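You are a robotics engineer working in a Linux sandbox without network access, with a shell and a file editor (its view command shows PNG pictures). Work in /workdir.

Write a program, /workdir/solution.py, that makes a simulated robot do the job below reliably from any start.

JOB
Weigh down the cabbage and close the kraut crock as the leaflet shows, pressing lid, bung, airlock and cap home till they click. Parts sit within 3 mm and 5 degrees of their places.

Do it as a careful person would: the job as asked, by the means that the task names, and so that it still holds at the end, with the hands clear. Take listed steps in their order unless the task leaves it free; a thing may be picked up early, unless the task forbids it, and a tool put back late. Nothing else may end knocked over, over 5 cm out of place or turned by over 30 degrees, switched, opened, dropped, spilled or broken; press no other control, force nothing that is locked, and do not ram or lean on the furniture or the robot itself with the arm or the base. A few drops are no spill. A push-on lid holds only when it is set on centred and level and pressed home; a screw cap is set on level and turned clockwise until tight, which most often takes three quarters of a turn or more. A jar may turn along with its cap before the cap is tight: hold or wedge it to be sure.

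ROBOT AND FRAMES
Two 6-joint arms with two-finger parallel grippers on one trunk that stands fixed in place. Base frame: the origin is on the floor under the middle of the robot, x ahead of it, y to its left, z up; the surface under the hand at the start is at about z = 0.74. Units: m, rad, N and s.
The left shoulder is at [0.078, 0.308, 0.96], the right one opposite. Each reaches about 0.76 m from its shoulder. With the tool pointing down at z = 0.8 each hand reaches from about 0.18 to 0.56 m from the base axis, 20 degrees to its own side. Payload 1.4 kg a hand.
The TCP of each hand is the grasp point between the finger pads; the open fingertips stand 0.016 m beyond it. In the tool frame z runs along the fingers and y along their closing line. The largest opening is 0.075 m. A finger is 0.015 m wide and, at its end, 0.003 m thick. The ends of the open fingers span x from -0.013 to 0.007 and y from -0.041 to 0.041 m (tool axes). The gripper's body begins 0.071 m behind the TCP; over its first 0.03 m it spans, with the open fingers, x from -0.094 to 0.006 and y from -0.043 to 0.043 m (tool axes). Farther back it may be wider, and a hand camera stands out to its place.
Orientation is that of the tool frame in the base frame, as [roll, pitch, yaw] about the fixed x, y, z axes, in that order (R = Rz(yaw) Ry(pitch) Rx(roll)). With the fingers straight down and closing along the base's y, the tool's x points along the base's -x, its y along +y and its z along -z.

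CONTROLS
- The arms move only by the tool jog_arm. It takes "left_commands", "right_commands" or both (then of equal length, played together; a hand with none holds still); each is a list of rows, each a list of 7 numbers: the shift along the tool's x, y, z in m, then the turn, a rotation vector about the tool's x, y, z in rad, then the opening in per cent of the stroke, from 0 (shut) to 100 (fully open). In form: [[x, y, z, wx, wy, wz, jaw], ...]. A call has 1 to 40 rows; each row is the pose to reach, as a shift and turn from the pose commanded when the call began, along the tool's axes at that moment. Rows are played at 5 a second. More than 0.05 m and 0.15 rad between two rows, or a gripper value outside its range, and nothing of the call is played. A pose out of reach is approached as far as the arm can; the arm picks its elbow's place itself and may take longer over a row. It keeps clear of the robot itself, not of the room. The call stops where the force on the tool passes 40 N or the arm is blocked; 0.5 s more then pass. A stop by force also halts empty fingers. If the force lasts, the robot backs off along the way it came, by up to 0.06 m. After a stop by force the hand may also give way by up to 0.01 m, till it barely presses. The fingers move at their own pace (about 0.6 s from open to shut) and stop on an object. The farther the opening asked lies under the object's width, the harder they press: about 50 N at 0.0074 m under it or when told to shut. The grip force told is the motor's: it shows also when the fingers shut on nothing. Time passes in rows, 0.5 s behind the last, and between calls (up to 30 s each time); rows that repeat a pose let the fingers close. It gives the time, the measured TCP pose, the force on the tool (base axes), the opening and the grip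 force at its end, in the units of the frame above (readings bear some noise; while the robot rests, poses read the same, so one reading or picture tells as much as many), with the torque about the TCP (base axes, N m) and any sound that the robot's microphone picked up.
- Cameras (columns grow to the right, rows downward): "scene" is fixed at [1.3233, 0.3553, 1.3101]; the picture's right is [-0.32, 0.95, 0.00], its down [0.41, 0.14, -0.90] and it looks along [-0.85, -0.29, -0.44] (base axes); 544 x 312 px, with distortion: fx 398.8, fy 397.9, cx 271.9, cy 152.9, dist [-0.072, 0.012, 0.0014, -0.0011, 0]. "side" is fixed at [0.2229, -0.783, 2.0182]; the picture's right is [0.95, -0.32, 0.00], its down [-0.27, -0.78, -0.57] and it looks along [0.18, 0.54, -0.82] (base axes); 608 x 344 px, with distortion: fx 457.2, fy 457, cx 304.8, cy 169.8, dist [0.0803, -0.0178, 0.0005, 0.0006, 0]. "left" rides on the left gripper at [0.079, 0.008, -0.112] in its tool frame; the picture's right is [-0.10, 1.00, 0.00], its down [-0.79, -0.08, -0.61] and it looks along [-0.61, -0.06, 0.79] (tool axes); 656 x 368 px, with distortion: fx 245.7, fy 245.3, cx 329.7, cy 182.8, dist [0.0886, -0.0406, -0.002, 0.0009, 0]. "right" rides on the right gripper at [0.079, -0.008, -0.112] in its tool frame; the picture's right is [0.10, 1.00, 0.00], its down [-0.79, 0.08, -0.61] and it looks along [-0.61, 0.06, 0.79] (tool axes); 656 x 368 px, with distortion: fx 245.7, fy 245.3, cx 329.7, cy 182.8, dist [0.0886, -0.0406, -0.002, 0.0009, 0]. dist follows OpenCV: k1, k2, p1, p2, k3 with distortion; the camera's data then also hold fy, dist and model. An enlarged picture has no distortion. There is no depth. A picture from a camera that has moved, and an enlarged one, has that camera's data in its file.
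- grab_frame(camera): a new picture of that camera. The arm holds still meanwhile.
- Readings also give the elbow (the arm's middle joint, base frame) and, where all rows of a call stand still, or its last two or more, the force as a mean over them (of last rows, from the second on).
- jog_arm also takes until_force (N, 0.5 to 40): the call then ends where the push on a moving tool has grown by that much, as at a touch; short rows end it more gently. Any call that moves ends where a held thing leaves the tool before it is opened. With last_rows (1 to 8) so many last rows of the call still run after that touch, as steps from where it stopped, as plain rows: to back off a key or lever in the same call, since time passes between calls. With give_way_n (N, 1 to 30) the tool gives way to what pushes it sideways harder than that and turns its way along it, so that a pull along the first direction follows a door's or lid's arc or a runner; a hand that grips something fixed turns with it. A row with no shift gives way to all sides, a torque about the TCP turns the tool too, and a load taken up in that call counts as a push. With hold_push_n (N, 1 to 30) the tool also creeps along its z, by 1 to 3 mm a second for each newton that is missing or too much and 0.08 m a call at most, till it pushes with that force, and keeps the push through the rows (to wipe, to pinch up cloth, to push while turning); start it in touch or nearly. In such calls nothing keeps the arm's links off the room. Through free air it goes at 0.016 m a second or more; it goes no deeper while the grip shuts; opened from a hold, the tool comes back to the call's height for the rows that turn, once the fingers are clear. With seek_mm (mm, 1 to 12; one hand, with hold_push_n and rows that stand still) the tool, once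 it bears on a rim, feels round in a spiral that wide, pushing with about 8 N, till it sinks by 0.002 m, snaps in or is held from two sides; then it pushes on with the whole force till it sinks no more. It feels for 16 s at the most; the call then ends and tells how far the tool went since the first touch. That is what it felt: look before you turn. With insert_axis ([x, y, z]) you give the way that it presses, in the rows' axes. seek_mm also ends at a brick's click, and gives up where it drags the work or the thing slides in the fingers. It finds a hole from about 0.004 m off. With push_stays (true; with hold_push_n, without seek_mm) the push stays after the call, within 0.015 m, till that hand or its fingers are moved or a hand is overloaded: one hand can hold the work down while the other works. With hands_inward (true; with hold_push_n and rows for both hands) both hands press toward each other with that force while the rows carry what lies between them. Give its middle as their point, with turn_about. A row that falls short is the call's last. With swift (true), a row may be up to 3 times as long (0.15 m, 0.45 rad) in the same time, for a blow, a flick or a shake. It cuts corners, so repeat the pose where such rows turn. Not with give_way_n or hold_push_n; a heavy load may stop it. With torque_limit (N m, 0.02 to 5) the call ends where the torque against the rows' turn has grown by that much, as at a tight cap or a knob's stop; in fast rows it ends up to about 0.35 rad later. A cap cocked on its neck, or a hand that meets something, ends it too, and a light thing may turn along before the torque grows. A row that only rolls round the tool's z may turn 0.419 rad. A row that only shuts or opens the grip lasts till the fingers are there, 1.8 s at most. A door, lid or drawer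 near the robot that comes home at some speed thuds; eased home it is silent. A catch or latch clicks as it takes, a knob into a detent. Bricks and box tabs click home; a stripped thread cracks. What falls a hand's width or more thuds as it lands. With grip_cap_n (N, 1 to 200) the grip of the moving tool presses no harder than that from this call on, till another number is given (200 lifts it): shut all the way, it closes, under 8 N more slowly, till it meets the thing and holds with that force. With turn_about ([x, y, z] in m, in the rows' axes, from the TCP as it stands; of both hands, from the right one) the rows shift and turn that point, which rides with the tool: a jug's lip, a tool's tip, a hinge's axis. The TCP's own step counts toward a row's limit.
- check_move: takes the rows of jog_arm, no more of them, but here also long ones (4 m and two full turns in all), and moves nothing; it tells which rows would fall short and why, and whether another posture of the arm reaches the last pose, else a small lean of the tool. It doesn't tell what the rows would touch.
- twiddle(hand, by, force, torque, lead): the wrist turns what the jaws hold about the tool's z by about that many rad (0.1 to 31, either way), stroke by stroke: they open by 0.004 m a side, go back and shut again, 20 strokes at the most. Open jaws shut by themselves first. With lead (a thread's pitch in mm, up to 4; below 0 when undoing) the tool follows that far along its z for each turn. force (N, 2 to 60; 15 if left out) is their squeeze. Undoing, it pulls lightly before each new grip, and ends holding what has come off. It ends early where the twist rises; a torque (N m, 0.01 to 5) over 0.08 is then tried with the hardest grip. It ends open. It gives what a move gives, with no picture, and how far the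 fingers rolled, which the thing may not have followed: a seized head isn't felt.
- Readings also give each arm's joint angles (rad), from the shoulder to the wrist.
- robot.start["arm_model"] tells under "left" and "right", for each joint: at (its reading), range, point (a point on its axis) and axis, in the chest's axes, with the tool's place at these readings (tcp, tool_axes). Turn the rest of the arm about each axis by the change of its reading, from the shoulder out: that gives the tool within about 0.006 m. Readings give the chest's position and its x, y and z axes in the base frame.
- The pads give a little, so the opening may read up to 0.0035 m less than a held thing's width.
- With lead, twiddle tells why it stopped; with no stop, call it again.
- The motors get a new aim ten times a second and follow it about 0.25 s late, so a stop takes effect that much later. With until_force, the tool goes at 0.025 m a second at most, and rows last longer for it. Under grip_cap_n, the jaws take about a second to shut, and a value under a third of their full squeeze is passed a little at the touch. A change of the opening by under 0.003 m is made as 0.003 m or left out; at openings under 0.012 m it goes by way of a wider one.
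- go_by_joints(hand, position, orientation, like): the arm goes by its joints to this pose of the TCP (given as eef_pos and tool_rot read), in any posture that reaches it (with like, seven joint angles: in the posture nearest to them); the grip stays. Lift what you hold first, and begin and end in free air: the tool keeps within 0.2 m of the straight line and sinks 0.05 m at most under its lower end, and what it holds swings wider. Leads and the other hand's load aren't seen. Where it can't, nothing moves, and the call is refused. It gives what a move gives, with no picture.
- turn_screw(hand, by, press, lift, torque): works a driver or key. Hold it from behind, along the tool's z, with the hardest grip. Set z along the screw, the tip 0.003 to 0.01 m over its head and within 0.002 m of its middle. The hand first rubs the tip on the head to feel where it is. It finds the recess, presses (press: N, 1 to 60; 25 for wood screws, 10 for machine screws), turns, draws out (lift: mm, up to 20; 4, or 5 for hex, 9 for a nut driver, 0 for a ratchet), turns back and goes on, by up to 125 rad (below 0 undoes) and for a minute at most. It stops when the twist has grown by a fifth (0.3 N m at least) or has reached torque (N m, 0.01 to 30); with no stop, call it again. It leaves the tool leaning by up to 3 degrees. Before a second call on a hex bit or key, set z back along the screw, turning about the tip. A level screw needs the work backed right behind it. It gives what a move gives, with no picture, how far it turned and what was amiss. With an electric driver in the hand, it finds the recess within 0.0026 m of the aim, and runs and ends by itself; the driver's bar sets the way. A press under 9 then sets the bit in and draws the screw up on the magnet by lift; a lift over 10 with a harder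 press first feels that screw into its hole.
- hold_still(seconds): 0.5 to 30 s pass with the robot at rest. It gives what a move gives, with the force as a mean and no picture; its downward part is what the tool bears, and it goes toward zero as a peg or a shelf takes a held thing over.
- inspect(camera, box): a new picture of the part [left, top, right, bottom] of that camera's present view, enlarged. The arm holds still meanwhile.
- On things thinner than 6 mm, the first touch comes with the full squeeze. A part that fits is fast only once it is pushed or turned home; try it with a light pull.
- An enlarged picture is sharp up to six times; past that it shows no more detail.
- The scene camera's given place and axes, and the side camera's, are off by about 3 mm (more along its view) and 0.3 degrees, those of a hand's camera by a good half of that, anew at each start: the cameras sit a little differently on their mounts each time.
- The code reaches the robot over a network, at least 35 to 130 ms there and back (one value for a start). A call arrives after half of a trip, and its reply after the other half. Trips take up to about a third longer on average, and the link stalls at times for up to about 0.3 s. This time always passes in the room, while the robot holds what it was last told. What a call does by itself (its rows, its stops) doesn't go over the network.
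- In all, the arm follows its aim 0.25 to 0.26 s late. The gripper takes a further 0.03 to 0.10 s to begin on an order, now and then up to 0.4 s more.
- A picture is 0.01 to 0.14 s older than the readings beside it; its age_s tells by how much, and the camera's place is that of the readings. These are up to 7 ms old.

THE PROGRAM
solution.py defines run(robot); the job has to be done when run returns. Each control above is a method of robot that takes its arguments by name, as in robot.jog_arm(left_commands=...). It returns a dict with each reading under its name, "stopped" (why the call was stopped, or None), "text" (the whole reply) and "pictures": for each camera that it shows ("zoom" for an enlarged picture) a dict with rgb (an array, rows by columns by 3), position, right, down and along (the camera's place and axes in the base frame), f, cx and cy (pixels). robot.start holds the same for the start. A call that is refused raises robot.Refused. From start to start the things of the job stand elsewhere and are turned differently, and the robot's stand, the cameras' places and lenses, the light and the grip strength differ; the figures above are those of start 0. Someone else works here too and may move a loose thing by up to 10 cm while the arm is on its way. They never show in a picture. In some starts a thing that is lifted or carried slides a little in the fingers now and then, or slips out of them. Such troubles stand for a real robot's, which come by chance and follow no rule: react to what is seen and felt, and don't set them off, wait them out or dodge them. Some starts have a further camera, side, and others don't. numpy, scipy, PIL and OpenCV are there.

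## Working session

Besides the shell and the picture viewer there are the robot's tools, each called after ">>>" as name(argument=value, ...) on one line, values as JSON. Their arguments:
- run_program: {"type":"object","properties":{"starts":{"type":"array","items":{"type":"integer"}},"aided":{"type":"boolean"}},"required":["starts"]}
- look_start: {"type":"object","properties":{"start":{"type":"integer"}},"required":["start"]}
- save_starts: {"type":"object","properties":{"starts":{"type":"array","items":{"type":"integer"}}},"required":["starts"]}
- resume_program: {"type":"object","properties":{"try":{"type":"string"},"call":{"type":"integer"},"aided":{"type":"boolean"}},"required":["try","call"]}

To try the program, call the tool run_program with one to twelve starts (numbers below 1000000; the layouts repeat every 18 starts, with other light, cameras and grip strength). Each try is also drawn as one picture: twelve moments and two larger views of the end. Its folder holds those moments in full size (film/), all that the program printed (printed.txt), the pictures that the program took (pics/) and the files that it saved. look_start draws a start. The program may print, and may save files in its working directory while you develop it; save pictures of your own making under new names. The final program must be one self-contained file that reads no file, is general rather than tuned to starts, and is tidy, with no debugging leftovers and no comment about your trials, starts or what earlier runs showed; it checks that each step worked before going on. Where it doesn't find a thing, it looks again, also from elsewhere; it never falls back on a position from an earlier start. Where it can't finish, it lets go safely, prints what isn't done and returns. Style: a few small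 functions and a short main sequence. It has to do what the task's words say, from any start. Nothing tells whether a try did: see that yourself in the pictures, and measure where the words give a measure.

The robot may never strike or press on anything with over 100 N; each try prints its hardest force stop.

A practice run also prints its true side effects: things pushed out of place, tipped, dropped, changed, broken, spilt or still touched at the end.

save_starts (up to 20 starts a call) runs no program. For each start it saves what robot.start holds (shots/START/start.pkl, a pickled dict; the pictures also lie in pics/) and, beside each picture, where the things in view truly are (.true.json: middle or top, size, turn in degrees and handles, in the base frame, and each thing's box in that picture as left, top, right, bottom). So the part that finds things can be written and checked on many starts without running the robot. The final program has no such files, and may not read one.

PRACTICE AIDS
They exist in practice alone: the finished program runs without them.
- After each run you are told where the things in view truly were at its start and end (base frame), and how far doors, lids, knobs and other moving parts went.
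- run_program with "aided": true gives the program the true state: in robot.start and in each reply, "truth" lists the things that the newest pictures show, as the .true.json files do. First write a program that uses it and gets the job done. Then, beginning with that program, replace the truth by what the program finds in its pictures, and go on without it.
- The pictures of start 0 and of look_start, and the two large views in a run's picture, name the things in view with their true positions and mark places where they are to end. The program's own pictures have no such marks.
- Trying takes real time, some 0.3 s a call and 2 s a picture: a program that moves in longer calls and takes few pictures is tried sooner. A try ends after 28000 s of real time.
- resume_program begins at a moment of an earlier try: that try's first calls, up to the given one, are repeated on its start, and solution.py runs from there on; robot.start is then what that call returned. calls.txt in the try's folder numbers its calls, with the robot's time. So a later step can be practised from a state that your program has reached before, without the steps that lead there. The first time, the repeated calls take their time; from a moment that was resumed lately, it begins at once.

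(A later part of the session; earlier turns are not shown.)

```bash
cd /workdir && cat dev/arm.py dev/kin.py
```

```text
from kin import *
from find import *


# ---------------------------------------------------------------- an arm with its camera

class Trouble(Exception):
    """A step didn't work."""


def enlarge(robot, camera, T, points):
    """Take a picture of that part of a camera's view which holds the points. T is the camera's pose."""
    whole = robot.start['pictures'][camera]
    size = np.array(whole['rgb'].shape[1::-1])
    local = carry(inv(T), points)
    pixels = np.clip(whole['f'] * local[:, :2] / local[:, 2:].clip(0.01) + (whole['cx'], whole['cy']), 0, size)
    half = np.clip(max((np.ptp(pixels, axis=0) + 16) / size), 1 / 6, 1) * size / 2
    middle = np.clip((pixels.min(0) + pixels.max(0)) / 2, half, size - half)
    frame = [int(x) for x in (*(middle - half), *(middle + half))]
    return robot.inspect(camera=camera, box=frame)['pictures']['zoom']


class Arm:
    """Moves and looks in true poses. The readings differ from them by errors that the arm learns."""

    def __init__(self, robot, side, kit):
        self.robot, self.side, self.kit = robot, side, kit
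        self.base = np.add(robot.start['chest position'], [*robot.start['arm_model'][side]['point'][0][:2], 0])
        self.errors = np.zeros(9)                  # of the six joints and of the base's place
        self.jaw, self.load, self.grip, self.clicked = 100, None, None, False
        self.note(robot.start)
        self.aim = self.reading
        self.told_mount = self.mount = inv(self.reading) @ View(robot.start['pictures'][side]).T

    def note(self, reply):
        turn = Rotation.from_euler('xyz', reply[self.side + '_tool_rot']).as_matrix()
        self.reading, self.gap = pose(reply[self.side + '_eef_pos'], turn), reply[self.side + '_finger_gap']
        self.clicked |= any(sound in reply.get('heard', '') for sound in ('snap', 'click'))
        return reply

    def corrected(self, reading, errors):
        return forward(self.base + errors[6:], inverse(self.base, reading)[0] + errors[:6])

    @property
    def pose(self):
        return self.corrected(self.reading, self.errors)

    @property
    def held(self):
        return self.pose @ inv(self.grip)

    def holds(self):
        return bool(self.load) and self.gap > 0.6 * self.load.width * MM

    def joints(self, T):
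        return inverse(self.base + self.errors[6:], T)[0] - self.errors[:6]

    def margin(self, T):
        q, margin = inverse(self.base + self.errors[6:], T)
        return min(margin, inverse(self.base, forward(self.base, q - self.errors[:6]))[1])

    def within_reach(self, T):
        """The pose, drawn toward the shoulder and bent at the joints as far as it takes to reach it."""
        for by in np.arange(0, 0.2, 0.005):
            q = self.joints(pose(toward(bearing(self.base - T[:3, 3]), by)) @ T)
            if q[2] > ELBOW_BEND + 0.2:
                break
        return self.corrected(forward(self.base, q.clip(LOW + 0.06, HIGH - 0.06)), self.errors)

    def clearance(self, T):
        points = hand_points(self.gap)
        if self.load:
            points = np.vstack([points, carry(inv(self.grip), self.load.shape.edges[::3, 0])])
        return clearance(carry(T, points), self.others(self.load))

    def others(self, part):
        return [other for other in self.kit if other.pose is not None and other is not part]

    def jog(self, shifts, **options):
        rows = [[*S[:3, 3].tolist(), *turn_of(S).tolist(), self.jaw] for S in shifts]
        return self.note(self.robot.jog_arm(**{self.side + '_commands': rows}, **options))

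    def follow(self, path, step=0.035, onward=False):
        """Move through the poses, by at most a step a row. Onward from the last aim, no lag is made up for."""
        way = [self.aim if onward else self.reading]
        for T in path:
            way += between(way[-1], forward(self.base, self.joints(T)), step, 0.13)
        start, way, self.aim = way[0], way[1:] + way[-1:], way[-1]
        for first in range(0, len(way), 36):
            rows = between(start, way[first], 0.045, 0.14) + way[first + 1:first + 36]
            reply = self.jog([inv(start) @ T for T in rows[:40]])
            start = self.reading
            if reply['stopped'] or norm((self.reading - rows[-1])[:3, 3]) > 0.04:
                raise Trouble(f"the {self.side} arm {reply['stopped'] or 'fell short'}")

    def settle(self, goal, within=1.2):
        """Go to a pose, and correct by the readings till the soft joints leave the tool within so many mm of it."""
        self.follow([goal], step=0.01)
        for _ in range(5):
            miss = (self.pose - goal)[:3, 3]
            if norm(miss * (1, 1, 0.7)) < within * MM:
                break
            self.follow([pose(0.3 * miss) @ goal])
        log(' settle', _, (self.pose - goal)[:3, 3] / MM)

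    def press(self, most):
        """Press straight down, harder and harder till it clicks or the force (N) is reached, and ease off."""
        start = aim = self.aim
        for force in (*np.arange(5, most + 1, 3), 0):
            if self.clicked and force:
                continue
            new = loaded(self.base, start, force)
            reply = self.jog([inv(aim) @ T for T in between(aim, new, 0.015, 0.08) + [new] * 2])
            aim = self.reading if reply['stopped'] else new
            log(' press', force, reply[self.side + '_contact_force'], (self.reading - start)[:3, 3] / MM, turn_of(self.reading @ inv(start)) / DEG, self.gap / MM, reply.get('heard', ''), reply['stopped'] or '')
            if reply['stopped']:
                break

    def travel(self, goal):
        """Go up, across and down to the goal, high enough to pass over everything."""
        start = self.pose
        for height in np.arange(min(start[2, 3], goal[2, 3]), 1.2, 0.02):
            up, down = ([self.within_reach(raised(T, max(height - T[2, 3], 0) * k / 3)) for k in (1, 2, 3)]
                        for T in (start, goal))
            first, last = self.joints(up[-1]), self.joints(down[-1])
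            across = [self.corrected(forward(self.base, q), self.errors)
                      for q in np.linspace(first, last, int(abs(last - first).max() / 0.1) + 2)]
            if min(map(self.clearance, across)) > 0.025:
                break
        path = [T for T, U in zip(up + across + down[::-1], [start] + up + across + down[::-1]) if norm(T - U) > MM]
        self.follow(path + [goal])

    def face(self, point, heading, dip, distance):
        """Bring the camera to look at the point, as near to the given way as can be. Tell if it went."""
        def cost(option):
            return abs(option[0]) + abs(option[1]) + 0.7 * abs(option[2]) + 250 * option[3]
        options = product(range(-75, 76, 15), (0, -10, -20, 10), (0, -15, 15, -30, 30), (0, 0.04, 0.08, 0.14, 0.22))
        for turn, steeper, aside, farther in sorted(options, key=cost):
            down = dip + steeper * DEG
            eye = point - (distance + farther) * (toward(heading + turn * DEG, np.cos(down)) - np.sin(down) * UP)
            T = aimed(heading + (turn + aside) * DEG, 69 * DEG - down, eye) @ pose(-self.mount[:3, 3])
            if T[2, 3] > TABLE + 0.11 and self.margin(T) > 0.15 and self.clearance(T) > 0.055:
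                self.travel(T)
                return True
        return False

    def look(self, points):
        """Take a picture of the points with the hand's camera."""
        view = View(enlarge(self.robot, self.side, self.pose @ self.mount, points))
        self.reading = view.T @ inv(self.told_mount)
        view.T, view.blockers = self.pose @ self.mount, [fingers(self.gap).at(self.pose)]
        return view

    def park(self):
        """Draw the hand back to its own side."""
        crock = self.kit[0].pose
        outward = (0 if crock is None else self.bearing_to(crock[:3, 3])) + np.sign(self.base[1]) * 70 * DEG
        rest = aimed(outward, 10 * DEG, self.base + toward(outward, 0.28) + 0.07 * UP)
        if apart(self.pose, rest) > 0.02:
            self.travel(rest)
        self.jaw = 0 if self.load else 100

    def set_jaw(self, gap, **options):
        """Open or shut the fingers to a gap (m)."""
        self.jaw = float(np.clip(gap / 0.075 * 100, 0, 100))
        self.jog([pose()] * 2, **options)

    def bearing_to(self, point):
        return bearing(point - self.base)
from geo import *


# ---------------------------------------------------------------- the arm's geometry

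UPPER_ARM, FOREARM, ELBOW_BEND, WRIST = 0.264, 0.25225, 0.2402, 0.074
TOOL = np.array([0.044, 0.0, 0.1663])
LOW, HIGH = np.array([[-2.5, -1.53, 0.035, -1.535, -1.535, -2.05], [2.5, 2.05, 3.05, 1.535, 1.535, 2.05]])
COMPLIANCE = np.array([0.004, 0.004, 0.0057, 0.095, 0.095, 0.095])      # rad for each N m
BODY = (prism((box(-94, 8, -45, 45), -95), (box(-94, 8, -45, 45), -55))
        + prism((box(-95, -10, -35, 35), -250), (box(-95, -10, -35, 35), -95))
        + prism((box(0, 112, -22, 22), -125), (box(0, 92, -22, 22), -100)))


def forward(base, q):
    """The tool's pose for the joint angles: swing, shoulder, elbow, wrist pitch, wrist yaw, roll."""
    elbow = spin(2, q[0], base) @ spin(1, q[1], (0.02, 0, 0)) @ spin(1, q[2] - ELBOW_BEND, (0, 0, UPPER_ARM))
    wrist = elbow @ spin(1, q[3] + ELBOW_BEND, (0, 0, FOREARM)) @ spin(0, q[4], (0, 0, WRIST))
    return wrist @ spin(2, q[5]) @ pose(TOOL)


def inverse(base, T):
    """The joint angles for a pose of the tool, and their smallest margin (rad, below 0 out of reach)."""
    wrist = carry(T, -TOOL) - base
    swing = bearing(wrist)
    R = (spin(2, -swing) @ T)[:3, :3]
    pitch = np.arctan2(R[0, 2], R[2, 2]) % (2 * np.pi)
    out, up = norm(wrist[:2]) - 0.02 - WRIST * np.sin(pitch), wrist[2] - WRIST * np.cos(pitch)
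    cosine = (out ** 2 + up ** 2 - UPPER_ARM ** 2 - FOREARM ** 2) / (2 * UPPER_ARM * FOREARM)
    bend = np.arccos(np.clip(cosine, -1, 1))
    shoulder = np.arctan2(out, up) - np.arctan2(FOREARM * np.sin(bend), UPPER_ARM + FOREARM * np.cos(bend))
    q = np.array([swing, shoulder, bend + ELBOW_BEND, pitch - shoulder - bend - ELBOW_BEND,
                  -np.arcsin(R[1, 2]), np.arctan2(R[1, 0], R[1, 1])])
    return q, min(*(q - LOW), *(HIGH - q), 1 - cosine if cosine > 1 else bend / 3)


def loaded(base, T, force):
    """The pose to command so that the soft joints press straight down with the force (N) at T."""
    q = inverse(base, T)[0]
    levers = np.array([forward(base, q + 1e-4 * axis)[2, 3] - T[2, 3] for axis in np.eye(6)]) / 1e-4
    return forward(base, q - force * levers * COMPLIANCE)


def aimed(heading, tilt, position=(0, 0, 0)):
    """The tool with its closing line level, pointing down and by the tilt toward the heading."""
    return spin(2, heading, position) @ spin(1, np.pi - tilt)


@lru_cache(maxsize=8)
def hand_points(gap):
    start, end = (fingers(gap) + BODY).edges[:, :2].transpose(1, 0, 2)
    return np.linspace(start, end, 10).reshape(-1, 3)
```

```bash
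cd /workdir && cat dev/calib.py dev/plan.py dev/parts.py dev/find.py
```

```text
from arm import *


# ---------------------------------------------------------------- getting to know the room

def spot_crock(look, kit, middle, reach):
    """Search for the crock, with its lid if that is on, by a camera's look. Give its pose and a view, or None."""
    crock, lid = kit[0], kit[4]
    if lid.fitted:
        crock = replace(crock, shape=crock.shape + lid.shape.at(pose(lid.seat * MM * UP)))
    for T, rated in search(crock, look(around(pose(middle), reach / MM + 200, 0, 500)), middle, reach):
        if rated > 0.45:
            view = look(around(T, 110, -20, 180))
            T, quality = measure(crock.shape, upright(T), view, spread(30, 8, 0.5), 0.02)
            log('spot', T[:3, 3] / MM, rated, quality, off_colour(crock, T, view))
            if rating(crock, T, quality, view) > 0.5:
                view.T = raised(view.T, TABLE - T[2, 3])
                return pose([*T[:2, 3], TABLE]), view
    return None


def find_crock(arms):
    """Find the crock with a fixed camera, if need be with the arms drawn aside. Give its pose and a view."""
    robot = arms[0].robot
    cameras = {name: View(picture).T for name, picture in robot.start['pictures'].items()}
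    for _ in range(2):
        for name in (name for name in ('scene', 'side') if name in cameras):
            found = spot_crock(lambda points: View(enlarge(robot, name, cameras[name], points)),
                               arms[0].kit, np.array([0.45, 0, TABLE]), 0.54)
            if found:
                return found
        for arm in arms:
            arm.park()
    raise Trouble('the crock was not found')


def move_stack(kit, shift):
    for part in kit:
        if part.pose is not None and (part.fitted or not on_table(part.pose)):
            part.pose = pose(shift) @ part.pose


def track_crock(arms):
    """See with a hand's camera where the crock stands now."""
    kit, foot = arms[0].kit, arms[0].kit[0].pose[:3, 3].copy()
    for arm in sorted(arms, key=lambda arm: norm(arm.base - foot)):
        arm.face(foot + 0.1 * UP, arm.bearing_to(foot), 40 * DEG, 0.4)
        found = spot_crock(arm.look, kit, foot, 0.12)
        arm.park()
        if found:
            log('crock shift', (found[0][:3, 3] - foot) / MM)
            return move_stack(kit, (found[0][:3, 3] - foot) * (apart(found[0], kit[0].pose) > 0.012))
    raise Trouble('the crock was not found')


def find_fingers(arm):
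    """Learn where the camera sits, from where it sees the open fingers."""
    view = arm.look(carry(arm.pose, fingers(arm.gap).edges[:, 0].clip((-0.03, -1, -0.02), 1)))
    view.T, view.blockers = arm.mount, []
    T, quality = measure(fingers(arm.gap), pose(), view, spread(3, 3, 0.1), 0.006)
    log('fingers', arm.side, T[:3, 3] / MM, quality)
    if quality > 0.25:
        arm.mount = inv(T) @ arm.mount


def learn_errors(arm, sightings, crock):
    """Fit the arm's errors to pairs of a reading and the crock's pose as seen from the tool. Give the usual misfit."""
    def misfit(errors):
        seen = [inv(crock.pose) @ arm.corrected(reading, errors) @ T for reading, T in sightings]
        gaps = [np.r_[(carry(T, 0.14 * UP) - 0.14 * UP) / MM, T[:2, 2] / (0.3 * DEG)] for T in seen]
        return np.r_[np.ravel(gaps), errors / np.repeat([0.02, 0.1, 0.03], 3)]
    fit = least_squares(misfit, arm.errors, loss='soft_l1', x_scale=0.01)
    arm.errors = fit.x
    log(' misfits', abs(fit.fun[:-9]).reshape(-1, 5).max(1)) if len(sightings) == 7 else 0  #dev
    return np.median(abs(fit.fun[:-9]).reshape(-1, 5).max(1))


def calibrate(arm, crock):
    """Look at the crock from several sides and learn the arm's errors. Give the views."""
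    middle, outward = carry(crock.pose, 0.11 * UP), np.sign(arm.base[1])
    sightings, views, misfit = [], [], np.inf
    for turn, dip, distance in ((0, 45, 0.35), (0, 25, 0.3), (-30, 30, 0.3), (-75, 15, 0.3), (-35, 60, 0.3),
                                (10, 60, 0.3), (35, 35, 0.3)):
        if not arm.face(middle, arm.bearing_to(middle) + outward * turn * DEG, dip * DEG, distance):
            continue
        doubt = 60 if not sightings else 30 if len(sightings) < 4 else 15
        view = arm.look(around(crock.pose, 76 + doubt, -doubt, 160 + doubt))
        rolls = [view.T @ spin(2, roll * DEG) @ inv(view.T) for roll in ((0,) if sightings else (0, -5, 5))]
        T, quality = max((measure(crock.shape, roll @ crock.pose, view, spread(doubt, doubt, doubt / 10), doubt * MM)
                          for roll in rolls), key=lambda fit: fit[1])
        if quality < 0.65: log('crock', arm.side, (T - crock.pose)[:3, 3] / MM, T[:2, 2] / DEG, quality)  #dev
        show(view, crock.shape.at(T))
        if quality > 0.45:
            sightings.append((arm.reading, inv(arm.pose) @ T))
            views.append(view)
            misfit = learn_errors(arm, sightings, crock)
    log('errors', arm.errors[:6] / DEG, arm.errors[6:] / MM, len(sightings), misfit)
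    if len(sightings) < 3 or misfit > 4:
        raise Trouble(f'the {arm.side} arm did not see the crock well')
    for view, (reading, seen) in zip(views, sightings):
        hand = arm.corrected(reading, arm.errors)
        view.T = pose(carry(crock.pose, 0.07 * UP) - carry(hand @ seen, 0.07 * UP)) @ hand @ arm.mount
        view.blockers = [fingers(arm.gap).at(view.T @ inv(arm.mount))]
    return views


def label_yaw(crock, views):
    """Find the pale label on the crock's wall. Give the yaw of a line that runs along it."""
    angles = np.arange(360) * DEG
    outward = np.array([toward(angle) for angle in angles])
    wall = crock.pose[:3, 3] + 0.076 * outward
    paleness, weight = np.zeros(360), np.full(360, 1e-6)
    for view in views:
        rows = wall + np.array([58, 60, 75, 77, 44, 48, 87, 91])[:, None, None] * MM * UP
        blue = np.log(sample(view.smooth, view.project(rows))[..., 2])
        facing = np.sum(outward * unit(view.T[:3, 3] - rows[2]), 1).clip(0)
        seen = view.shows(rows[[0, -1]]).all(0) * np.clip(facing - 0.1, 0, 1) ** 2
        paleness += seen * np.clip((blue[:4].mean(0) - blue[4:].mean(0)) / (0.1 + 0.4 * facing), 0, 1)
        weight += seen
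    evidence = (paleness - 0.5 * weight) / (weight + 0.02)
    score = sum(np.roll(evidence, shift) for shift in range(-33, 34))
    log('label', np.argmax(score) + 90, score.max())
    import pickle; pickle.dump((crock.pose, [dict(T=v.T, f=v.f, centre=v.centre, blockers=[], info={}, jpg=cv2.imencode('.jpg', v.rgb)[1]) for v in views]), open('label.pkl', 'wb'))  #dev
    return angles[np.argmax(score)] + np.pi / 2


def handle_of(part, T):
    return pose(carry(T, (0, part.handle * MM, 0)))


def assign(sightings):
    """Give each part its best sighting that doesn't stand where another part does. Give their ratings."""
    ratings = {}
    for rated, T, part in sorted(sightings, key=lambda sighting: -sighting[0]):
        if part not in ratings and all(
                min(apart(T, other.pose), apart(handle_of(part, T), handle_of(other, other.pose)))
                > 0.8 * max(part.radius, other.radius) * MM for other in ratings):
            part.pose, ratings[part] = upright(T), rated
    return ratings


def survey(arms, missing):
    """Look over the table beside and before the crock, and again from elsewhere till the parts are surely found."""
    crock, doubtful = arms[0].kit[0], missing
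    for part in missing:
        part.pose = None
    sightings = [(1, part.pose, part) for part in arms[0].kit if part.pose is not None and not part.fitted]
    for turn, dip, ahead in ((0, 50, -0.03), (30, 40, 0), (-25, 55, -0.1), (0, 45, 0.08)):
        for offset in ((ahead, 0.28), (ahead, -0.28), (-0.12, 0)):
            point = carry(spin(2, bearing(crock.pose[:3, 3]), crock.pose[:3, 3]), (*offset, TRAY - TABLE))
            arm = min(arms, key=lambda arm: norm(arm.base - point))
            arm.face(point, arm.bearing_to(point) + np.sign(offset[1]) * turn * DEG, dip * DEG, 0.35)
            view = arm.look(around(pose(point), 230, 0, 80))
            view.blockers += [crock.solid]
            sought = {part.name: part for part in doubtful}
            fits = {name: search(part, view, point, 0.24) for name, part in sought.items()}
            sightings += [(rated, T, part) for part in missing for T, rated in fits.get(part.name, []) if rated > 0.45]
            ratings = assign(sightings)
            doubtful = [part for part in missing if ratings.get(part, 0) < 0.55]
            show(view, *[part.solid for part in arms[0].kit if part.pose is not None and not part.fitted])
            log('survey', *[f'{part.name} {ratings[part]:.2f} {part.pose[:3, 3] / MM}' for part in missing if part in ratings])
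            if not doubtful:
                return
    if any(part.pose is None for part in missing):
        raise Trouble('not found: ' + ', '.join(part.name for part in missing if part.pose is None))
from arm import *


# ---------------------------------------------------------------- planning

@dataclass
class Hold:
    """A way for an arm to hold a part that stands at a place."""
    arm: Arm
    place: np.ndarray
    grip: np.ndarray      # the tool's pose in the part's frame
    width: float
    cost: float


def grip_on(part, tilt, turn):
    """The tool's pose in the part's frame, with the part's handle between the pads."""
    height = part.tips * MM + 0.016 * np.cos(tilt) + 0.007 * np.sin(tilt)
    return aimed(turn, tilt, (0, part.handle * MM, height) - toward(turn, 0.002 + 0.004 * np.sin(tilt)))


def holds(arm, part, places, rise):
    """The best hold at one of the places for each kind of grip. The hand has to be able to rise from it."""
    best = {}
    for place, tilt, turn in product(places, range(0, 71, 5), range(0, 360, 90) if part.handle else range(-90, 91, 10)):
        if not part.handle:
            place = spin(2, arm.bearing_to(place[:3, 3]) + turn * DEG, place[:3, 3])
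        kind = tilt, turn if part.handle else 0
        grip, width = grip_on(part, *np.multiply(kind, DEG)), 0.04 if kind[1] % 180 else part.width * MM
        tool = place @ grip
        margin = min(arm.margin(tool), arm.margin(raised(tool, rise)))
        if margin > 0.08:
            others = arm.others(part) + [replace(part, pose=place)]
            room = clearance(carry(tool, hand_points(width + 0.006)), others, min(place[2, 3], TRAY))
            hides_socket = place[2, 3] > TABLE + 0.14 and tilt < 40
            cost = (tilt / 60 + abs(arm.joints(tool)[4]) + 0.2 / (margin - 0.05) + 0.004 / max(room, 0.5 * MM)
                    + (width > part.width * MM) + 2.5 * hides_socket)
            if room > 0 and cost < getattr(best.get(kind), 'cost', np.inf):
                best[kind] = Hold(arm, place, grip, width, cost)
    return best


def cheapest(takes, puts):
    """The best pair of holds with the same grip, and its cost."""
    return min(((takes[k].cost + puts[k].cost, takes[k], puts[k]) for k in takes if k in puts),
               key=lambda move: move[0], default=(np.inf, None, None))


def plan(arms, part, goals):
    """Give the holds for taking the part and for putting it at a goal, or else on the table for a new grip."""
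    takes = [holds(arm, part, [part.pose], 0.05) for arm in arms]
    puts = [holds(arm, part, goals, (part.mouth - part.seat - part.fall + 6) * MM) for arm in arms]
    moves = list(map(cheapest, takes, puts))
    if min(move[0] for move in moves) > 8 and part.name != 'cup':
        crock = arms[0].kit[0].pose[:3, 3]
        for yaw in np.arange(0, 360, 20 if part.handle else 360) * DEG:
            spot = spin(2, yaw, crock - toward(bearing(crock), 0.2)) @ pose((0, -part.handle * MM, 0))
            rests = [holds(arm, part, [spot], 0.05) for arm in arms]
            onward = min(move[0] for move in map(cheapest, rests, puts))
            moves += [(cost + onward, take, put) for cost, take, put in map(cheapest, takes, rests)]
    cost, take, put = min(moves, key=lambda move: move[0])
    if cost == np.inf:
        raise Trouble(f'no arm can bring the {part.name} to its place')
    log('plan', part.name, take.arm.side, np.arccos(-take.grip[2, 2]) / DEG, take.width, cost, put.place[:3, 3] / MM)
    return take, put
from geo import *


# ---------------------------------------------------------------- the kit

@dataclass(eq=False)
class Part:
    """One part of the kit. Measures are in mm, from the middle of the part's foot."""
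    name: str
    shape: Shape
    tint: tuple           # log(red / green) and log(blue / green)
    columns: list         # inner radius, outer radius and height of the room that it takes
    width: float = 0      # between the fingers
    tips: float = 0       # height of the fingertips when it is gripped
    mouth: float = 0      # height in the crock at which it starts to enter its place
    seat: float = 0       # height in the crock at which it is home
    socket: Shape = None  # what it is lined up with, in the crock's frame
    clicks: bool = False
    handle: float = 0     # how far to the side of its middle it is gripped
    pose: object = None
    origin: object = None  # where it last stood on the table
    fitted: bool = False
    tries: int = 0

    @property
    def radius(self):
        return self.columns[0][1]

    @property
    def top(self):
        return self.shape.edges[:, 0, 2].max() / MM

    @property
    def fall(self):
        """How far above its seat the fingers have to let go, if its place is too narrow for them."""
        return max(self.mouth + 3 - self.tips - self.seat, 0) if self.name == 'bell' else 0

    @property
    def solid(self):
        return self.shape.at(self.pose)


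def make_kit():
    """The crock and its parts, in the leaflet's order."""
    half_moon = np.vstack([arc(61, 1.9, 178.1, 31), arc(12, 170.4, 9.6, 7)])
    stone = (prism((half_moon, 0), (half_moon, 18))
             + prism((box(-20, 20, 27.5, 39.5), 18), (box(-20, 20, 27.5, 39.5), 32), (box(-18, 18, 29.5, 37.5), 34)))
    crock = lathe((0, 0), (68, 0), (76, 12), (76, 158), (74, 160), (68, 160), (66, 158), (66, 105), (0, 105))
    plate = lathe((0, 0), (62, 0), (63, 1), (63, 3), (62, 4), (8, 4), (8, 34), (7, 36), (0, 36))
    lid = lathe((0, 0), (65, 0), (65, 9), (78, 9), (78, 14), (76, 16), (21, 16), (21, 36), (12, 36), (12, 0))
    bung = lathe((0, 0), (10, 0), (11.5, 3), (11.5, 14), (16, 14), (16, 28), (6.2, 28), (6.2, 0))
    glass = lathe((0, 0), (3.9, 0), (5, 3), (5, 22), (18, 22), (18, 78), (16, 78), (16, 25), (5, 25), clear=True)
    cup = glass + lathe((0, 25), (5, 25), (5, 61), (4.2, 62), (0, 62))
    bell = lathe((0, 0), (11.5, 0), (11.5, 45), (10, 47), (0, 47))
    cap = lathe((0, 0), (21.5, 0), (21.5, 13.5), (20.3, 15.5), (0, 15.5))
    boss, hole = lid.at(pose(0.151 * UP)), bung.at(pose(0.173 * UP))
    airlock = hole + glass.at(pose(0.179 * UP))
    return [Part('crock', crock, (0.35, -0.42), [(66, 76, 160)], fitted=True),
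            Part('plate', plate, (-0.33, -0.57), [(0, 63, 4), (0, 8, 36)], 16, 12, 160, 105, crock),
            Part('stone', stone, (0.11, -0.24), [(0, 61, 16)], 12, 22, 160, 109, crock, handle=33.5),
            Part('stone', stone, (0.11, -0.24), [(0, 61, 16)], 12, 22, 160, 109, crock, handle=33.5),
            Part('lid', lid, (0.02, -0.06), [(0, 78, 14), (0, 21, 36)], 42, 19, 160, 151, crock, clicks=True),
            Part('bung', bung, (0.6, -0.24), [(0, 16, 28)], 32, 17, 187, 173, boss, clicks=True),
            Part('cup', cup, (0.0, -0.1), [(0, 18, 78)], 36, 34, 201, 179, hole, clicks=True),
            Part('bell', bell, (0.1, -0.9), [(0, 11.5, 47)], 23, 35, 257, 204, airlock),
            Part('cap', cap, (-0.37, 0.2), [(0, 21.5, 15.5)], 43, 4, 257, 246, airlock, clicks=True)]


def clearance(points, parts, floor=TRAY):
    """The distance from the points to the floor or to the nearest of the parts."""
    least = points[:, 2].min() - floor
    for part in parts:
        x, y, z = carry(inv(part.pose), points).T / MM
        radius = np.hypot(x, y)
        for inner, outer, top in part.columns:
            least = min(least, np.max([inner - radius, radius - outer, z - top], 0).min() * MM)
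    return least
from parts import *


# ---------------------------------------------------------------- finding

def off_colour(part, T, view):
    """How far the colour that the view has at this pose lies from the part's."""
    solid = part.shape.at(T)
    a, b, c = solid.triangles.transpose(1, 0, 2)
    area = np.sum(np.cross(b - a, c - a) * (view.T[:3, 3] - a), 1).clip(0).cumsum()
    points = (a + b + c)[np.searchsorted(area, np.linspace(0.01, 0.99, 60) * area[-1])] / 3
    points = points[view.shows(points, solid)]
    return norm(np.median(sample(view.tint, view.project(points)), 0) - part.tint) if len(points) else 1.0


def rating(part, T, quality, view):
    """How well a fit looks like the part, in outline and colour."""
    return quality - max(off_colour(part, T, view) - 0.25, 0)


def search(part, view, middle, reach):
    """Look for the part standing within reach (m) of the middle. Give rated poses, the best first."""
    tile, count = (0.12, 36) if part.radius > 50 else (0.06, 25)
    offsets = np.pad(grid(tile / 2, count), [(0, 0), (0, 1)])
    centres = middle + np.pad(grid(reach, round(2 * reach / tile) + 1), [(0, 0), (0, 1)])
    guesses = []
    for centre in centres:
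        if view.shows(around(pose(centre), part.radius, 0, 30)).mean() > 0.3:
            for yaw in np.arange(0, 360, 15 if part.name == 'stone' else 360) * DEG:
                points, normals, weights = contour(part.shape.at(spin(2, yaw, centre)), view, 80)
                if len(points) >= 15:
                    score = agreement(view, view.project(points + offsets[:, None]), normals, weights)
                    guesses.append((score.max(), spin(2, yaw, centre + offsets[score.argmax()])))
    fits = []
    while guesses and len(fits) < 8:
        _, guess = max(guesses, key=lambda entry: entry[0])
        guesses = [entry for entry in guesses if apart(entry[1], guess) > 0.01]
        T, quality = refine(part.shape, guess, [view], guess, spread(10, 3, 1, 10))
        in_view = view.shows(carry(T, part.shape.edges[:, 0])).mean()
        fits.append((T, rating(part, T, quality * min(in_view / 0.7, 1), view)))
    return sorted(fits, key=lambda fit: -fit[1])
```

```bash
cd /workdir && cat dev/geo.py dev/head.txt dev/devlog.py build.py; ls runs | tail -20
```

```text
from copy import copy
from dataclasses import dataclass, replace
from functools import lru_cache
from itertools import product

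import cv2
import numpy as np
from numpy.linalg import inv, norm
from scipy.optimize import least_squares
from scipy.spatial.transform import Rotation

MM, DEG = 1e-3, np.pi / 180
UP = np.array([0.0, 0.0, 1.0])
TABLE, TRAY = 0.74, 0.744


# ---------------------------------------------------------------- poses

def pose(position=(0, 0, 0), turn=np.eye(3)):
    """Make a 4x4 pose from a position and a rotation matrix or vector."""
    T = np.eye(4)
    T[:3, :3] = turn if np.ndim(turn) == 2 else Rotation.from_rotvec(turn).as_matrix()
    T[:3, 3] = position
    return T


def spin(axis, angle, position=(0, 0, 0)):
    """Make a pose that is turned about the x, y or z axis (0, 1, 2)."""
    T = pose(position)
    i, j = (axis + 1) % 3, (axis + 2) % 3
    T[i, i] = T[j, j] = np.cos(angle)
    T[j, i], T[i, j] = np.sin(angle), -np.sin(angle)
    return T


def carry(T, points):
    return np.asarray(points) @ T[:3, :3].T + T[:3, 3]


def raised(T, height):
    return pose(height * UP) @ T


def between(A, B, step, turn):
    """Give poses from A to B, without A, that are at most a step (m) and a turn (rad) apart."""
    shift, axis = (B - A)[:3, 3], turn_of(inv(A) @ B)
    count = int(max(norm(shift) / step, norm(axis) / turn)) + 1
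    return [pose(shift * k / count) @ A @ pose(turn=axis * k / count) for k in range(1, count + 1)]


def turn_of(T):
    return Rotation.from_matrix(T[:3, :3]).as_rotvec()


def bearing(v):
    return np.arctan2(v[1], v[0])


def upright(T):
    return spin(2, bearing(T[:3, 0]), T[:3, 3])


def apart(A, B):
    """The level distance between two poses."""
    return norm((A - B)[:2, 3])


def on_table(T):
    return T[2, 3] < TABLE + 0.05


def toward(angle, length=1.0):
    return length * np.array([np.cos(angle), np.sin(angle), 0])


def unit(v):
    return v / (norm(v, axis=-1, keepdims=True) + 1e-12)


# ---------------------------------------------------------------- shapes

class Shape:
    """A solid as triangles, and as edges with the normals of the two faces that meet there."""

    def __init__(self, triangles, edges):
        self.triangles, self.edges = triangles, edges

    def __add__(self, other):
        return Shape(np.vstack([self.triangles, other.triangles]), np.vstack([self.edges, other.edges]))

    def at(self, T):
        ends, normals = self.edges[:, :2], self.edges[:, 2:]
        return Shape(carry(T, self.triangles), np.hstack([carry(T, ends), normals @ T[:3, :3].T]))


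def loft(rings, clear=False):
    """Skin anticlockwise rings of points (mm), listed from the underside round to the top."""
    a = np.array(rings, float) * MM
    b = np.roll(a, -1, 1)
    normal = unit(np.cross(b[1:] - a[:-1], a[1:] - b[:-1]))
    triangles = np.vstack([np.stack([a[:-1], b[:-1], b[1:]], 2), np.stack([a[:-1], b[1:], a[1:]], 2)])
    edges = np.vstack([np.stack([a[1:-1], b[1:-1], normal[:-1], normal[1:]], 2),
                       np.stack([a[:-1], a[1:], np.roll(normal, 1, 1), normal], 2)])
    return Shape(triangles.reshape(-1, 3, 3)[:0 if clear else None], edges.reshape(-1, 4, 3))


def arc(radius, first, last, count):
    angle = np.linspace(first, last, count) * DEG
    return radius * np.c_[np.cos(angle), np.sin(angle)]


def around(T, radius, low, high):
    """Points on an upright cylinder (mm) round a pose."""
    ring = arc(radius, 0, 315, 8)
    return carry(T, np.vstack([np.c_[ring, np.full(8, z)] for z in (low, high)]) * MM)


def box(x0, x1, y0, y1):
    return [(x0, y0), (x1, y0), (x1, y1), (x0, y1)]


def lathe(*profile, clear=False):
    """A round body from (radius, height) pairs in mm."""
    return loft([np.c_[arc(r, 0, 354, 60), np.full(60, z)] for r, z in profile], clear)


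def prism(*levels):
    """A body with flat ends from (outline, height) pairs in mm."""
    rings = [np.c_[outline, np.full(len(outline), z)] for outline, z in levels]
    return loft([0 * rings[0] + rings[0].mean(0), *rings, 0 * rings[-1] + rings[-1].mean(0)])


def fingers(gap):
    """Both fingers in the tool's frame."""
    finger = prism((box(-59, 8, 2, 22), -57.6), (box(-33, 8, 0, 6), -14.6), (box(-5.5, 8, 0, 2.3), 13.4))
    other = Shape(finger.triangles[:, ::-1] * [1, -1, 1], finger.edges * [1, -1, 1])
    return finger.at(pose((0, gap / 2, 0))) + other.at(pose((0, -gap / 2, 0)))


# ---------------------------------------------------------------- seeing

class View:
    """A picture with its camera's pose, and the things that are known to stand in the way."""

    def __init__(self, picture, blockers=()):
        axes = np.c_[picture['right'], picture['down'], picture['along']]
        self.T = pose(picture['position'], Rotation.from_matrix(axes).as_matrix())
        self.f, self.centre = picture['f'], np.array([picture['cx'], picture['cy']]) - 0.5
        self.rgb, self.size = picture['rgb'], np.array(picture['rgb'].shape[1::-1])
        self.blockers = list(blockers)
        self.smooth = cv2.GaussianBlur(self.rgb.astype(np.float32), (0, 0), 0.7) + 20
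        tone = np.log(self.smooth)
        self.tint = tone[..., ::2] - tone[..., 1:2]
        dy, dx = np.gradient(tone, axis=(0, 1))
        tensor = np.dstack([(dx * dx - dy * dy).sum(2), (2 * dx * dy).sum(2), (dx * dx + dy * dy).sum(2)])
        tensor = cv2.GaussianBlur(tensor, (0, 0), 1.2)
        self.grain = cv2.GaussianBlur(tensor[..., :2] / (tensor[..., 2:] + 0.03 ** 2), (0, 0), 1)

    def project(self, points):
        return self.centre + self.f * carry(inv(self.T), points)[..., :2] / self.depth(points)[..., None]

    def depth(self, points):
        return np.maximum((points - self.T[:3, 3]) @ self.T[:3, 2], MM)

    def normals(self, points, directions):
        return unit(self.project(points + 1e-4 * directions) - self.project(points))[:, ::-1] * [1, -1]

    def shows(self, points, *shapes):
        """Tell which points lie in the picture and behind neither a blocker nor one of the shapes."""
        pixels = self.project(points)
        seen = np.all((pixels > 2) & (pixels < self.size - 3), -1)
        for shape in (*shapes, *self.blockers):
            seen[seen] = ~hidden(points[seen], self.T[:3, 3], shape.triangles)
        return seen


def sample(image, pixels):
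    if not len(pixels):
        return np.zeros((*pixels.shape[:-1], image.shape[2]))
    flat = pixels.reshape(len(pixels), -1, 2).astype(np.float32)
    values = cv2.remap(image, flat, None, cv2.INTER_LINEAR, borderMode=cv2.BORDER_REPLICATE)
    return values.reshape(*pixels.shape[:-1], -1)


def hidden(points, eye, triangles):
    """Tell which points lie behind one of the triangles."""
    a, b, c = (triangles - eye).transpose(1, 0, 2)
    volume = np.sum(a * np.cross(c, b), 1)
    a, b, c, volume = (x[volume > 1e-13] for x in (a, b, c, volume))
    rays = points - eye - 0.7 * MM * unit(points - eye)
    u, v, w = rays @ np.cross(b, a).T, rays @ np.cross(c, b).T, rays @ np.cross(a, c).T
    return np.any((u >= 0) & (v >= 0) & (w >= 0) & (u + v + w > volume), 1)


def contour(shape, view, count=500):
    """Give points, their normals in the picture and weights along the shape's visible edges."""
    start, end, left, right = shape.edges.transpose(1, 0, 2)
    facing = [np.sum(n * (view.T[:3, 3] - start), 1) > 0 for n in (left, right)]
    outline = facing[0] != facing[1]
    keep = outline | (np.sum(left * right, 1) < 0.85) & (facing[0] | (len(shape.triangles) < len(start) / 2))
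    start, step, weight = start[keep], (end - start)[keep], np.where(outline, 1.0, 0.5)[keep]
    ends = [np.clip(view.project(p), -50, view.size + 50) for p in (start, start + step)]
    marks = np.r_[0, np.cumsum(norm(ends[1] - ends[0], axis=1))]
    where = np.interp(np.arange(0.5, marks[-1], max(marks[-1] / count, 2)), marks, np.arange(len(marks)))
    i = where.astype(int)
    points = start[i] + (where - i)[:, None] * step[i]
    seen = view.shows(points, shape)
    return points[seen], view.normals(points[seen], unit(step[i][seen])), weight[i][seen]


def agreement(view, pixels, normals, weights):
    """Score sets of pixels by how well the picture has edges there that run the right way."""
    doubled = np.c_[normals[:, 0] ** 2 - normals[:, 1] ** 2, 2 * normals[:, 0] * normals[:, 1]]
    inside = np.all((pixels > 0) & (pixels < view.size), -1)
    return (np.sum(sample(view.grain, pixels) * doubled, -1) * inside) @ weights / weights.sum()


def edges_near(view, pixels, normals, reach):
    """Give the offset (px) and the clearness (0 to 1) of the picture's edges along each normal."""
    across, along = np.arange(-reach - 2, reach + 3), np.array([-3, -1, 1, 3])
    colour = sample(view.smooth, pixels[:, None, None] + across[:, None, None] * normals[:, None, None]
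                    + along[:, None] * normals[:, None, None, ::-1] * [1, -1])
    colour /= colour.mean((1, 2), keepdims=True)
    slope = norm((colour[:, 2:] - colour[:, :-2]).mean(2), axis=-1)
    strength = np.maximum(slope - norm(colour[:, 1:-1, 3] - colour[:, 1:-1, 0], axis=-1) / 3, 0)
    before, here, after = slope[:, :-2], slope[:, 1:-1], slope[:, 2:]
    peak = (here > before) & (here >= after)
    offset = across[2:-2] + 0.5 * peak * (after - before) / np.maximum(2 * here - before - after, 1e-6)
    return offset, peak * strength[:, 1:-1] ** 2 / (strength[:, 1:-1] ** 2 + 0.05 ** 2)


def edge_terms(shape, T, view, width):
    """Give, for points on the shape's edges, how they move with its pose, and the picture's edges near them."""
    points, normals, weights = contour(shape.at(T), view)
    pixels = view.project(points)
    slope = np.c_[view.f * normals, -np.sum(normals * (pixels - view.centre), 1)] @ view.T[:3, :3].T
    J = np.c_[slope, np.cross(points - T[:3, 3], slope)] / view.depth(points)[:, None]
    return J, weights, *edges_near(view, pixels, normals, int(2.5 * width) + 2)


def refine(shape, T, views, guess, spread):
    """Move the pose till the shape's edges lie on those in the views. Give it, and the share of edges that match.

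    The pose is drawn toward the guess by the spread: m along and rad about the base's axes."""
    quality = 0.0
    for width in (7, 5, 3.5, 2.5, 1.7, 1.2):
        J, weights, offset, clear = map(np.concatenate, zip(*[edge_terms(shape, T, view, width) for view in views]))
        if len(J) < 15:
            return T, 0.0
        moved, step = np.r_[(T - guess)[:3, 3], turn_of(T @ inv(guess))], np.zeros(6)
        for _ in range(10):
            vote = clear * np.exp(-0.5 * ((offset - (J @ step)[:, None]) / width) ** 2)
            total = vote.sum(1) + 1e-9
            w = weights * total / (total + 0.3) / (8 * width ** 2)
            step = np.linalg.solve(J.T @ (w[:, None] * J) + np.diag(spread ** -2),
                                   J.T @ (w * (vote * offset).sum(1) / total) - moved / spread ** 2)
        T = pose(T[:3, 3] + step[:3], pose(turn=step[3:])[:3, :3] @ T[:3, :3])
        quality = np.average(vote.max(1), weights=weights)
    return T, quality


def spread(level, height, tilt, yaw=None):
    """How far a pose may lie from its guess, given in mm and degrees."""
    return np.array([level * MM, level * MM, height * MM, tilt * DEG, tilt * DEG, (yaw or tilt) * DEG])


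def grid(reach, count):
    return np.dstack(np.meshgrid(*[np.linspace(-reach, reach, count)] * 2)).reshape(-1, 2)


def measure(shape, guess, view, spread, reach):
    """Slide the shape over the picture by up to reach (m) and refine the likeliest places. Give the best."""
    points, normals, weights = contour(shape.at(guess), view, 250)
    if len(points) < 15:
        return guess, 0.0
    scale = view.f / np.median(view.depth(points))
    shifts = grid(reach, min(int(reach * scale / 1.5) + 2, 70))
    score = agreement(view, view.project(points) + scale * shifts[:, None], normals, weights)
    fits = []
    for _ in range(3):
        best = shifts[np.argmax(score)]
        fits.append(refine(shape, pose(view.T[:3, :2] @ best) @ guess, [view], guess, spread))
        score[norm(shifts - best, axis=1) * scale < 7] = -1
    return max(fits, key=lambda fit: fit[1])
"""Weigh down the cabbage and close the kraut crock.

In the leaflet's order: plate, two stones, lid, bung, airlock cup, bell, cap. Each part is found by
laying a model of its edges on the pictures, lined up with its place by the hands' cameras, and
lowered. Lid, bung, cup and cap are pressed till they click.
"""
import sys, builtins, time, pickle
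sys.path.insert(0,'/workdir/tmp')
import numpy as np, cv2
np.set_printoptions(precision=1,suppress=True,linewidth=220)
N=[0]; CALL=[0]; SHOW=[True]
def log(*a):
    with open('log.txt','a') as f: print(f'[{CALL[0]}]',*[f'{x:.3f}' if isinstance(x,(float,np.floating)) and abs(x)<1 else f'{x:.1f}' if isinstance(x,(float,np.floating)) else x for x in a],file=f)
def show(view,*shapes,**info):
    if not SHOW[0]: return
    geo=sys.modules.get('geo') or builtins.GEO
    N[0]+=1
    im=view.rgb.copy()
    for sh in shapes:
        P,D,W=geo.contour(sh,view,260)
        for (u,v),w in zip(view.project(P),W): cv2.circle(im,(int(u*8),int(v*8)),9,(255,0,255) if w>=1 else (0,255,255),-1,cv2.LINE_AA,3)
    with open('views.pkl','ab') as fh: pickle.dump(dict(call=CALL[0],n=N[0],T=view.T,f=view.f,centre=view.centre,jpg=cv2.imencode('.jpg',view.rgb,[cv2.IMWRITE_JPEG_QUALITY,97])[1],info=info),fh)
    cv2.imwrite(f'v{getattr(view,"call",CALL[0]):03d}_{N[0]:03d}.jpg',im[...,::-1],[cv2.IMWRITE_JPEG_QUALITY,88])
builtins.log, builtins.show = log, show
class Counted:
    def __init__(self,robot,first=0): self.r=robot; self.start=robot.start; self.Refused=robot.Refused; CALL[0]=first
    def __getattr__(self,k):
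        f=getattr(self.r,k)
        def g(**kw):
            CALL[0]+=1
            o=f(**kw)
            if isinstance(o,dict) and 'truth' in o and o['truth']: builtins.TRUTH=o['truth']
            if k not in('inspect','grab_frame','check_move'):
                with open('replies.txt','a') as fh: print(f'[{CALL[0]}]',k,{a:(b if 'commands' not in a else len(b)) for a,b in kw.items()},'\n',o['text'],file=fh)
                with open('moves.pkl','ab') as fh: pickle.dump((CALL[0],k,kw,{a:b for a,b in o.items() if a not in('pictures','truth')}),fh)
            return o
        return g

ARMS=[]
def watch(arms): ARMS[:]=arms
builtins.watch=watch
def checkpoint(name):
    arms=ARMS
    state=dict(call=CALL[0],kit=[(p.pose,p.fitted,p.origin) for p in arms[0].kit],arms=[{k:(v if k!='load' else (arms[0].kit.index(v) if v else None)) for k,v in a.__dict__.items() if k not in('robot','kit')} for a in arms])
    pickle.dump(state,open(f'cp_{CALL[0]}.pkl','wb')); log('checkpoint',name)
def restore(robot,kit,Arm,path,first):
    state=pickle.load(open(path,'rb')); CALL[0]=state['call']; arms=[]
    for p,(T,f,o) in zip(kit,state['kit']): p.pose,p.fitted,p.origin=T,f,o
    for d in state['arms']:
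        a=Arm.__new__(Arm); a.__dict__.update(d); a.robot,a.kit=robot,kit; a.load=None if d['load'] is None else kit[d['load']]; arms.append(a)
    robot.start=first; watch(arms)
    for a in arms: a.clicked=False
    return arms
builtins.checkpoint=checkpoint
"""python3 build.py dev|final|resume RUN CALL : joins dev/*.py into solution.py"""
import re, sys, ast
mode = sys.argv[1]
text = open('/workdir/dev/head.txt').read()
for name in 'geo parts find kin arm calib plan job'.split():
    s = open(f'/workdir/dev/{name}.py').read()
    s = re.sub(r'^from (geo|parts|find|kin|arm|calib|plan) import \*\n', '', s, flags=re.M)
    text += ('' if name == 'geo' else '\n\n') + s.lstrip('\n')
if mode == 'final':
    drop = set()
    for node in ast.walk(ast.parse(text)):
        if isinstance(node, ast.Expr) and isinstance(node.value, ast.Call) and getattr(node.value.func, 'id', '') in ('log', 'show', 'checkpoint', 'watch'):
            drop |= set(range(node.lineno, node.end_lineno + 1))
    text = ''.join(l for i, l in enumerate(text.splitlines(True), 1) if i not in drop and '#dev' not in l)
    ast.parse(text)
    assert not re.search(r'(?<![\w.])(log|show|checkpoint|watch)\(', text.replace('log(red', '').replace('log(blue', ''))
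else:
    text += '''

import sys, types, builtins, traceback
sys.path.insert(0, '/workdir/dev')
import devlog
builtins.GEO = types.SimpleNamespace(contour=contour)
job_run = run
def run(robot):
    robot = devlog.Counted(robot)
'''
    if mode == 'dev':
        text += '    job_run(robot)\n'
    else:
        d, call = sys.argv[2], sys.argv[3]
        text += f'''    import truth
    kit = make_kit()
    arms = devlog.restore(robot, kit, Arm, '/workdir/runs/{d}/cp_{call}.pkl', truth.start({int(d.split('start')[1])}))
    kit[0].fitted = True
    try:
        {sys.argv[4] if sys.argv[4:] else 'pass'}
        assemble(arms)
    except Trouble as e: print('stopped', e)
    for arm in arms: withdraw(arm)
'''
open('/workdir/solution.py', 'w').write(text)
print(len(text.splitlines()), 'lines')
031_start89
031_start92
031_start93
031_start95
031_start96
032_start10019
032_start1008
032_start11004
032_start12014
032_start2017
032_start3010
032_start4003
032_start5018
032_start6010
032_start7011
032_start8013
032_start9017
033_start1008
033_start3010
033_start4003
```

```bash
cd /workdir && cat runs/033_start4003/log.txt | cut -c1-260 | head -40; grep -n -A12 "meet" runs/033_start4003/replies.txt | cut -c1-400 | head -50
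```

```text
[2] spot [331.3 438.9 741.5] 0.606 0.532 0.065
[3] fingers left [-0.1 -1.6  3.3] 0.443
[4] fingers right [-1.   0.   2.2] 0.462
[19]  misfits [0.3 2.2 1.5 2.  1.1 1.  0.9]
[19] errors [-0.1 -0.1  0.   1.9 -1.7  1.3] [  3.7 -13.6  -3. ] 7 1.1
[30] errors [-0.2  1.9 -0.8  0.6 -0.6  4.6] [  2.1 -19.1   2.9] 5 2.3
[31] label 361 33.0
[33] survey plate 0.79 [209.1 661.8 747.6] stone 0.73 [141.2 512.7 744.4] stone 0.71 [ 60.7 590.6 745.6] cap 0.53 [-121.6  829.2  743.7]
[35] survey plate 0.79 [209.1 661.8 747.6] stone 0.73 [141.2 512.7 744.4] stone 0.71 [ 60.7 590.6 745.6] lid 0.64 [588.6 273.2 746.8] bung 0.77 [456.9 224.  743.9] cup 0.60 [502.6 167.6 743.5] cap 0.82 [629.9 122.  744.4]
[38] spot [331.8 438.9 741.5] 0.631 0.598 0.102
[39] fingers left [ 0.  -0.   0.1] 0.473
[40] fingers right [-0.1 -0.   0.4] 0.487
[54]  misfits [ 0.9  2.   3.2 12.2  1.   0.9  1.7]
[54] errors [-0.2  0.2 -0.4  2.  -1.5  1.6] [  2.7 -12.9  -4.2] 7 1.7
[65] errors [-0.2  2.1 -1.   0.6 -0.8  4.5] [  2.9 -19.4   3. ] 5 2.0
[66] label 361 33.0
[68] survey plate 0.79 [210.9 663.  747.2] stone 0.74 [141.4 513.7 744.6] stone 0.67 [ 61.5 592.7 745.4] cap 0.53 [-122.   827.5  743.6]
[70] survey plate 0.79 [210.9 663.  747.2] stone 0.74 [141.4 513.7 744.6] stone 0.67 [ 61.5 592.7 745.4] lid 0.66 [588.5 271.8 746.6] bung 0.75 [456.8 223.5 743.7] cup 0.60 [502.1 166.9 743.2] cap 0.77 [628.7 120.9 744.3]
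57:left hand out of reach, approached as far as the arm can: row 5 (row 5: the arm would meet the robot's body; short by 0.007 m and 0.035 rad)
58-right_eef_pos: [0.3414, -0.3011, 1.03]
59-right_tool_rot: [3.14, 0.171, 3.14]
60-right_contact_force: [0.5, -0.1, -0.2]
61-right_moment: [0.0, -0.02, 0.02]
62-right_finger_gap: 0.075
63-right_finger_force: 0.1
64-right_joint angles: [-0.005, 0.063, 0.0, 1.545, 1.363, 1.569, -0.003]
65-right_elbow: [0.0971, -0.3001, 1.2229]
66-left joints allow a turn about the tool's z of: [1.92, -1.92]
67-chest position: [-0.0001, 0.0001, 0.9601]
68-chest axes: [[1.0, 0.0, 0.0], [0.0, 1.0, 0.0], [0.0, 0.0, 1.0]]
69-[10] jog_arm {'left_commands': 15} 
--
399:left hand out of reach, approached as far as the arm can: row 10 (row 10: the arm would meet the robot's body; short by 0.018 m and 0.017 rad)
400-right_eef_pos: [0.3324, -0.2858, 1.031]
401-right_tool_rot: [-3.117, 0.209, -3.063]
402-right_contact_force: [1.2, 0.5, 0.4]
403-right_moment: [-0.01, 0.0, 0.03]
404-right_finger_gap: 0.075
405-right_finger_force: 0.2
406-right_joint angles: [0.068, -0.003, 0.0, 1.611, 1.326, 1.593, -0.01]
407-right_elbow: [0.079, -0.299, 1.2242]
408-left joints allow a turn about the tool's z of: [1.92, -1.92]
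409-chest position: [-0.0001, 0.0001, 0.9601]
410-chest axes: [[1.0, 0.0, 0.0], [0.0, 1.0, 0.0], [0.0, 0.0, 1.0]]
411-[41] jog_arm {'left_commands': 5} 
--
444:left hand out of reach, approached as far as the arm can: row 5 (row 5: the arm would meet the robot's body; short by 0.005 m and 0.035 rad)
445-right_eef_pos: [0.3324, -0.2858, 1.031]
446-right_tool_rot: [-3.117, 0.209, -3.063]
447-right_contact_force: [1.4, -0.4, 0.2]
448-right_moment: [-0.01, 0.0, -0.03]
449-right_finger_gap: 0.075
450-right_finger_force: 0.1
451-right_joint angles: [0.068, -0.003, 0.0, 1.611, 1.326, 1.593, -0.01]
452-right_elbow: [0.079, -0.299, 1.2242]
453-left joints allow a turn about the tool's z of: [1.92, -1.92]
454-chest position: [-0.0001, 0.0001, 0.9601]
455-chest axes: [[1.0, 0.0, 0.0], [0.0, 1.0, 0.0], [0.0, 0.0, 1.0]]
456-[45] jog_arm {'left_commands': 15} 
--
786:left hand out of reach, approached as far as the arm can: row 10 (row 10: the arm would meet the robot's body; short by 0.02 m and 0.017 rad)
787-right_eef_pos: [0.331, -0.2869, 1.036]
788-right_tool_rot: [-3.115, 0.203, -3.07]
789-right_contact_force: [0.2, 0.9, -0.1]
790-right_moment: [0.0, 0.0, 0.02]
791-right_finger_gap: 0.075
792-right_finger_force: 0.0
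793-right_joint angles: [0.065, 0.0, 0.0, 1.587, 1.353, 1.597, -0.007]
```

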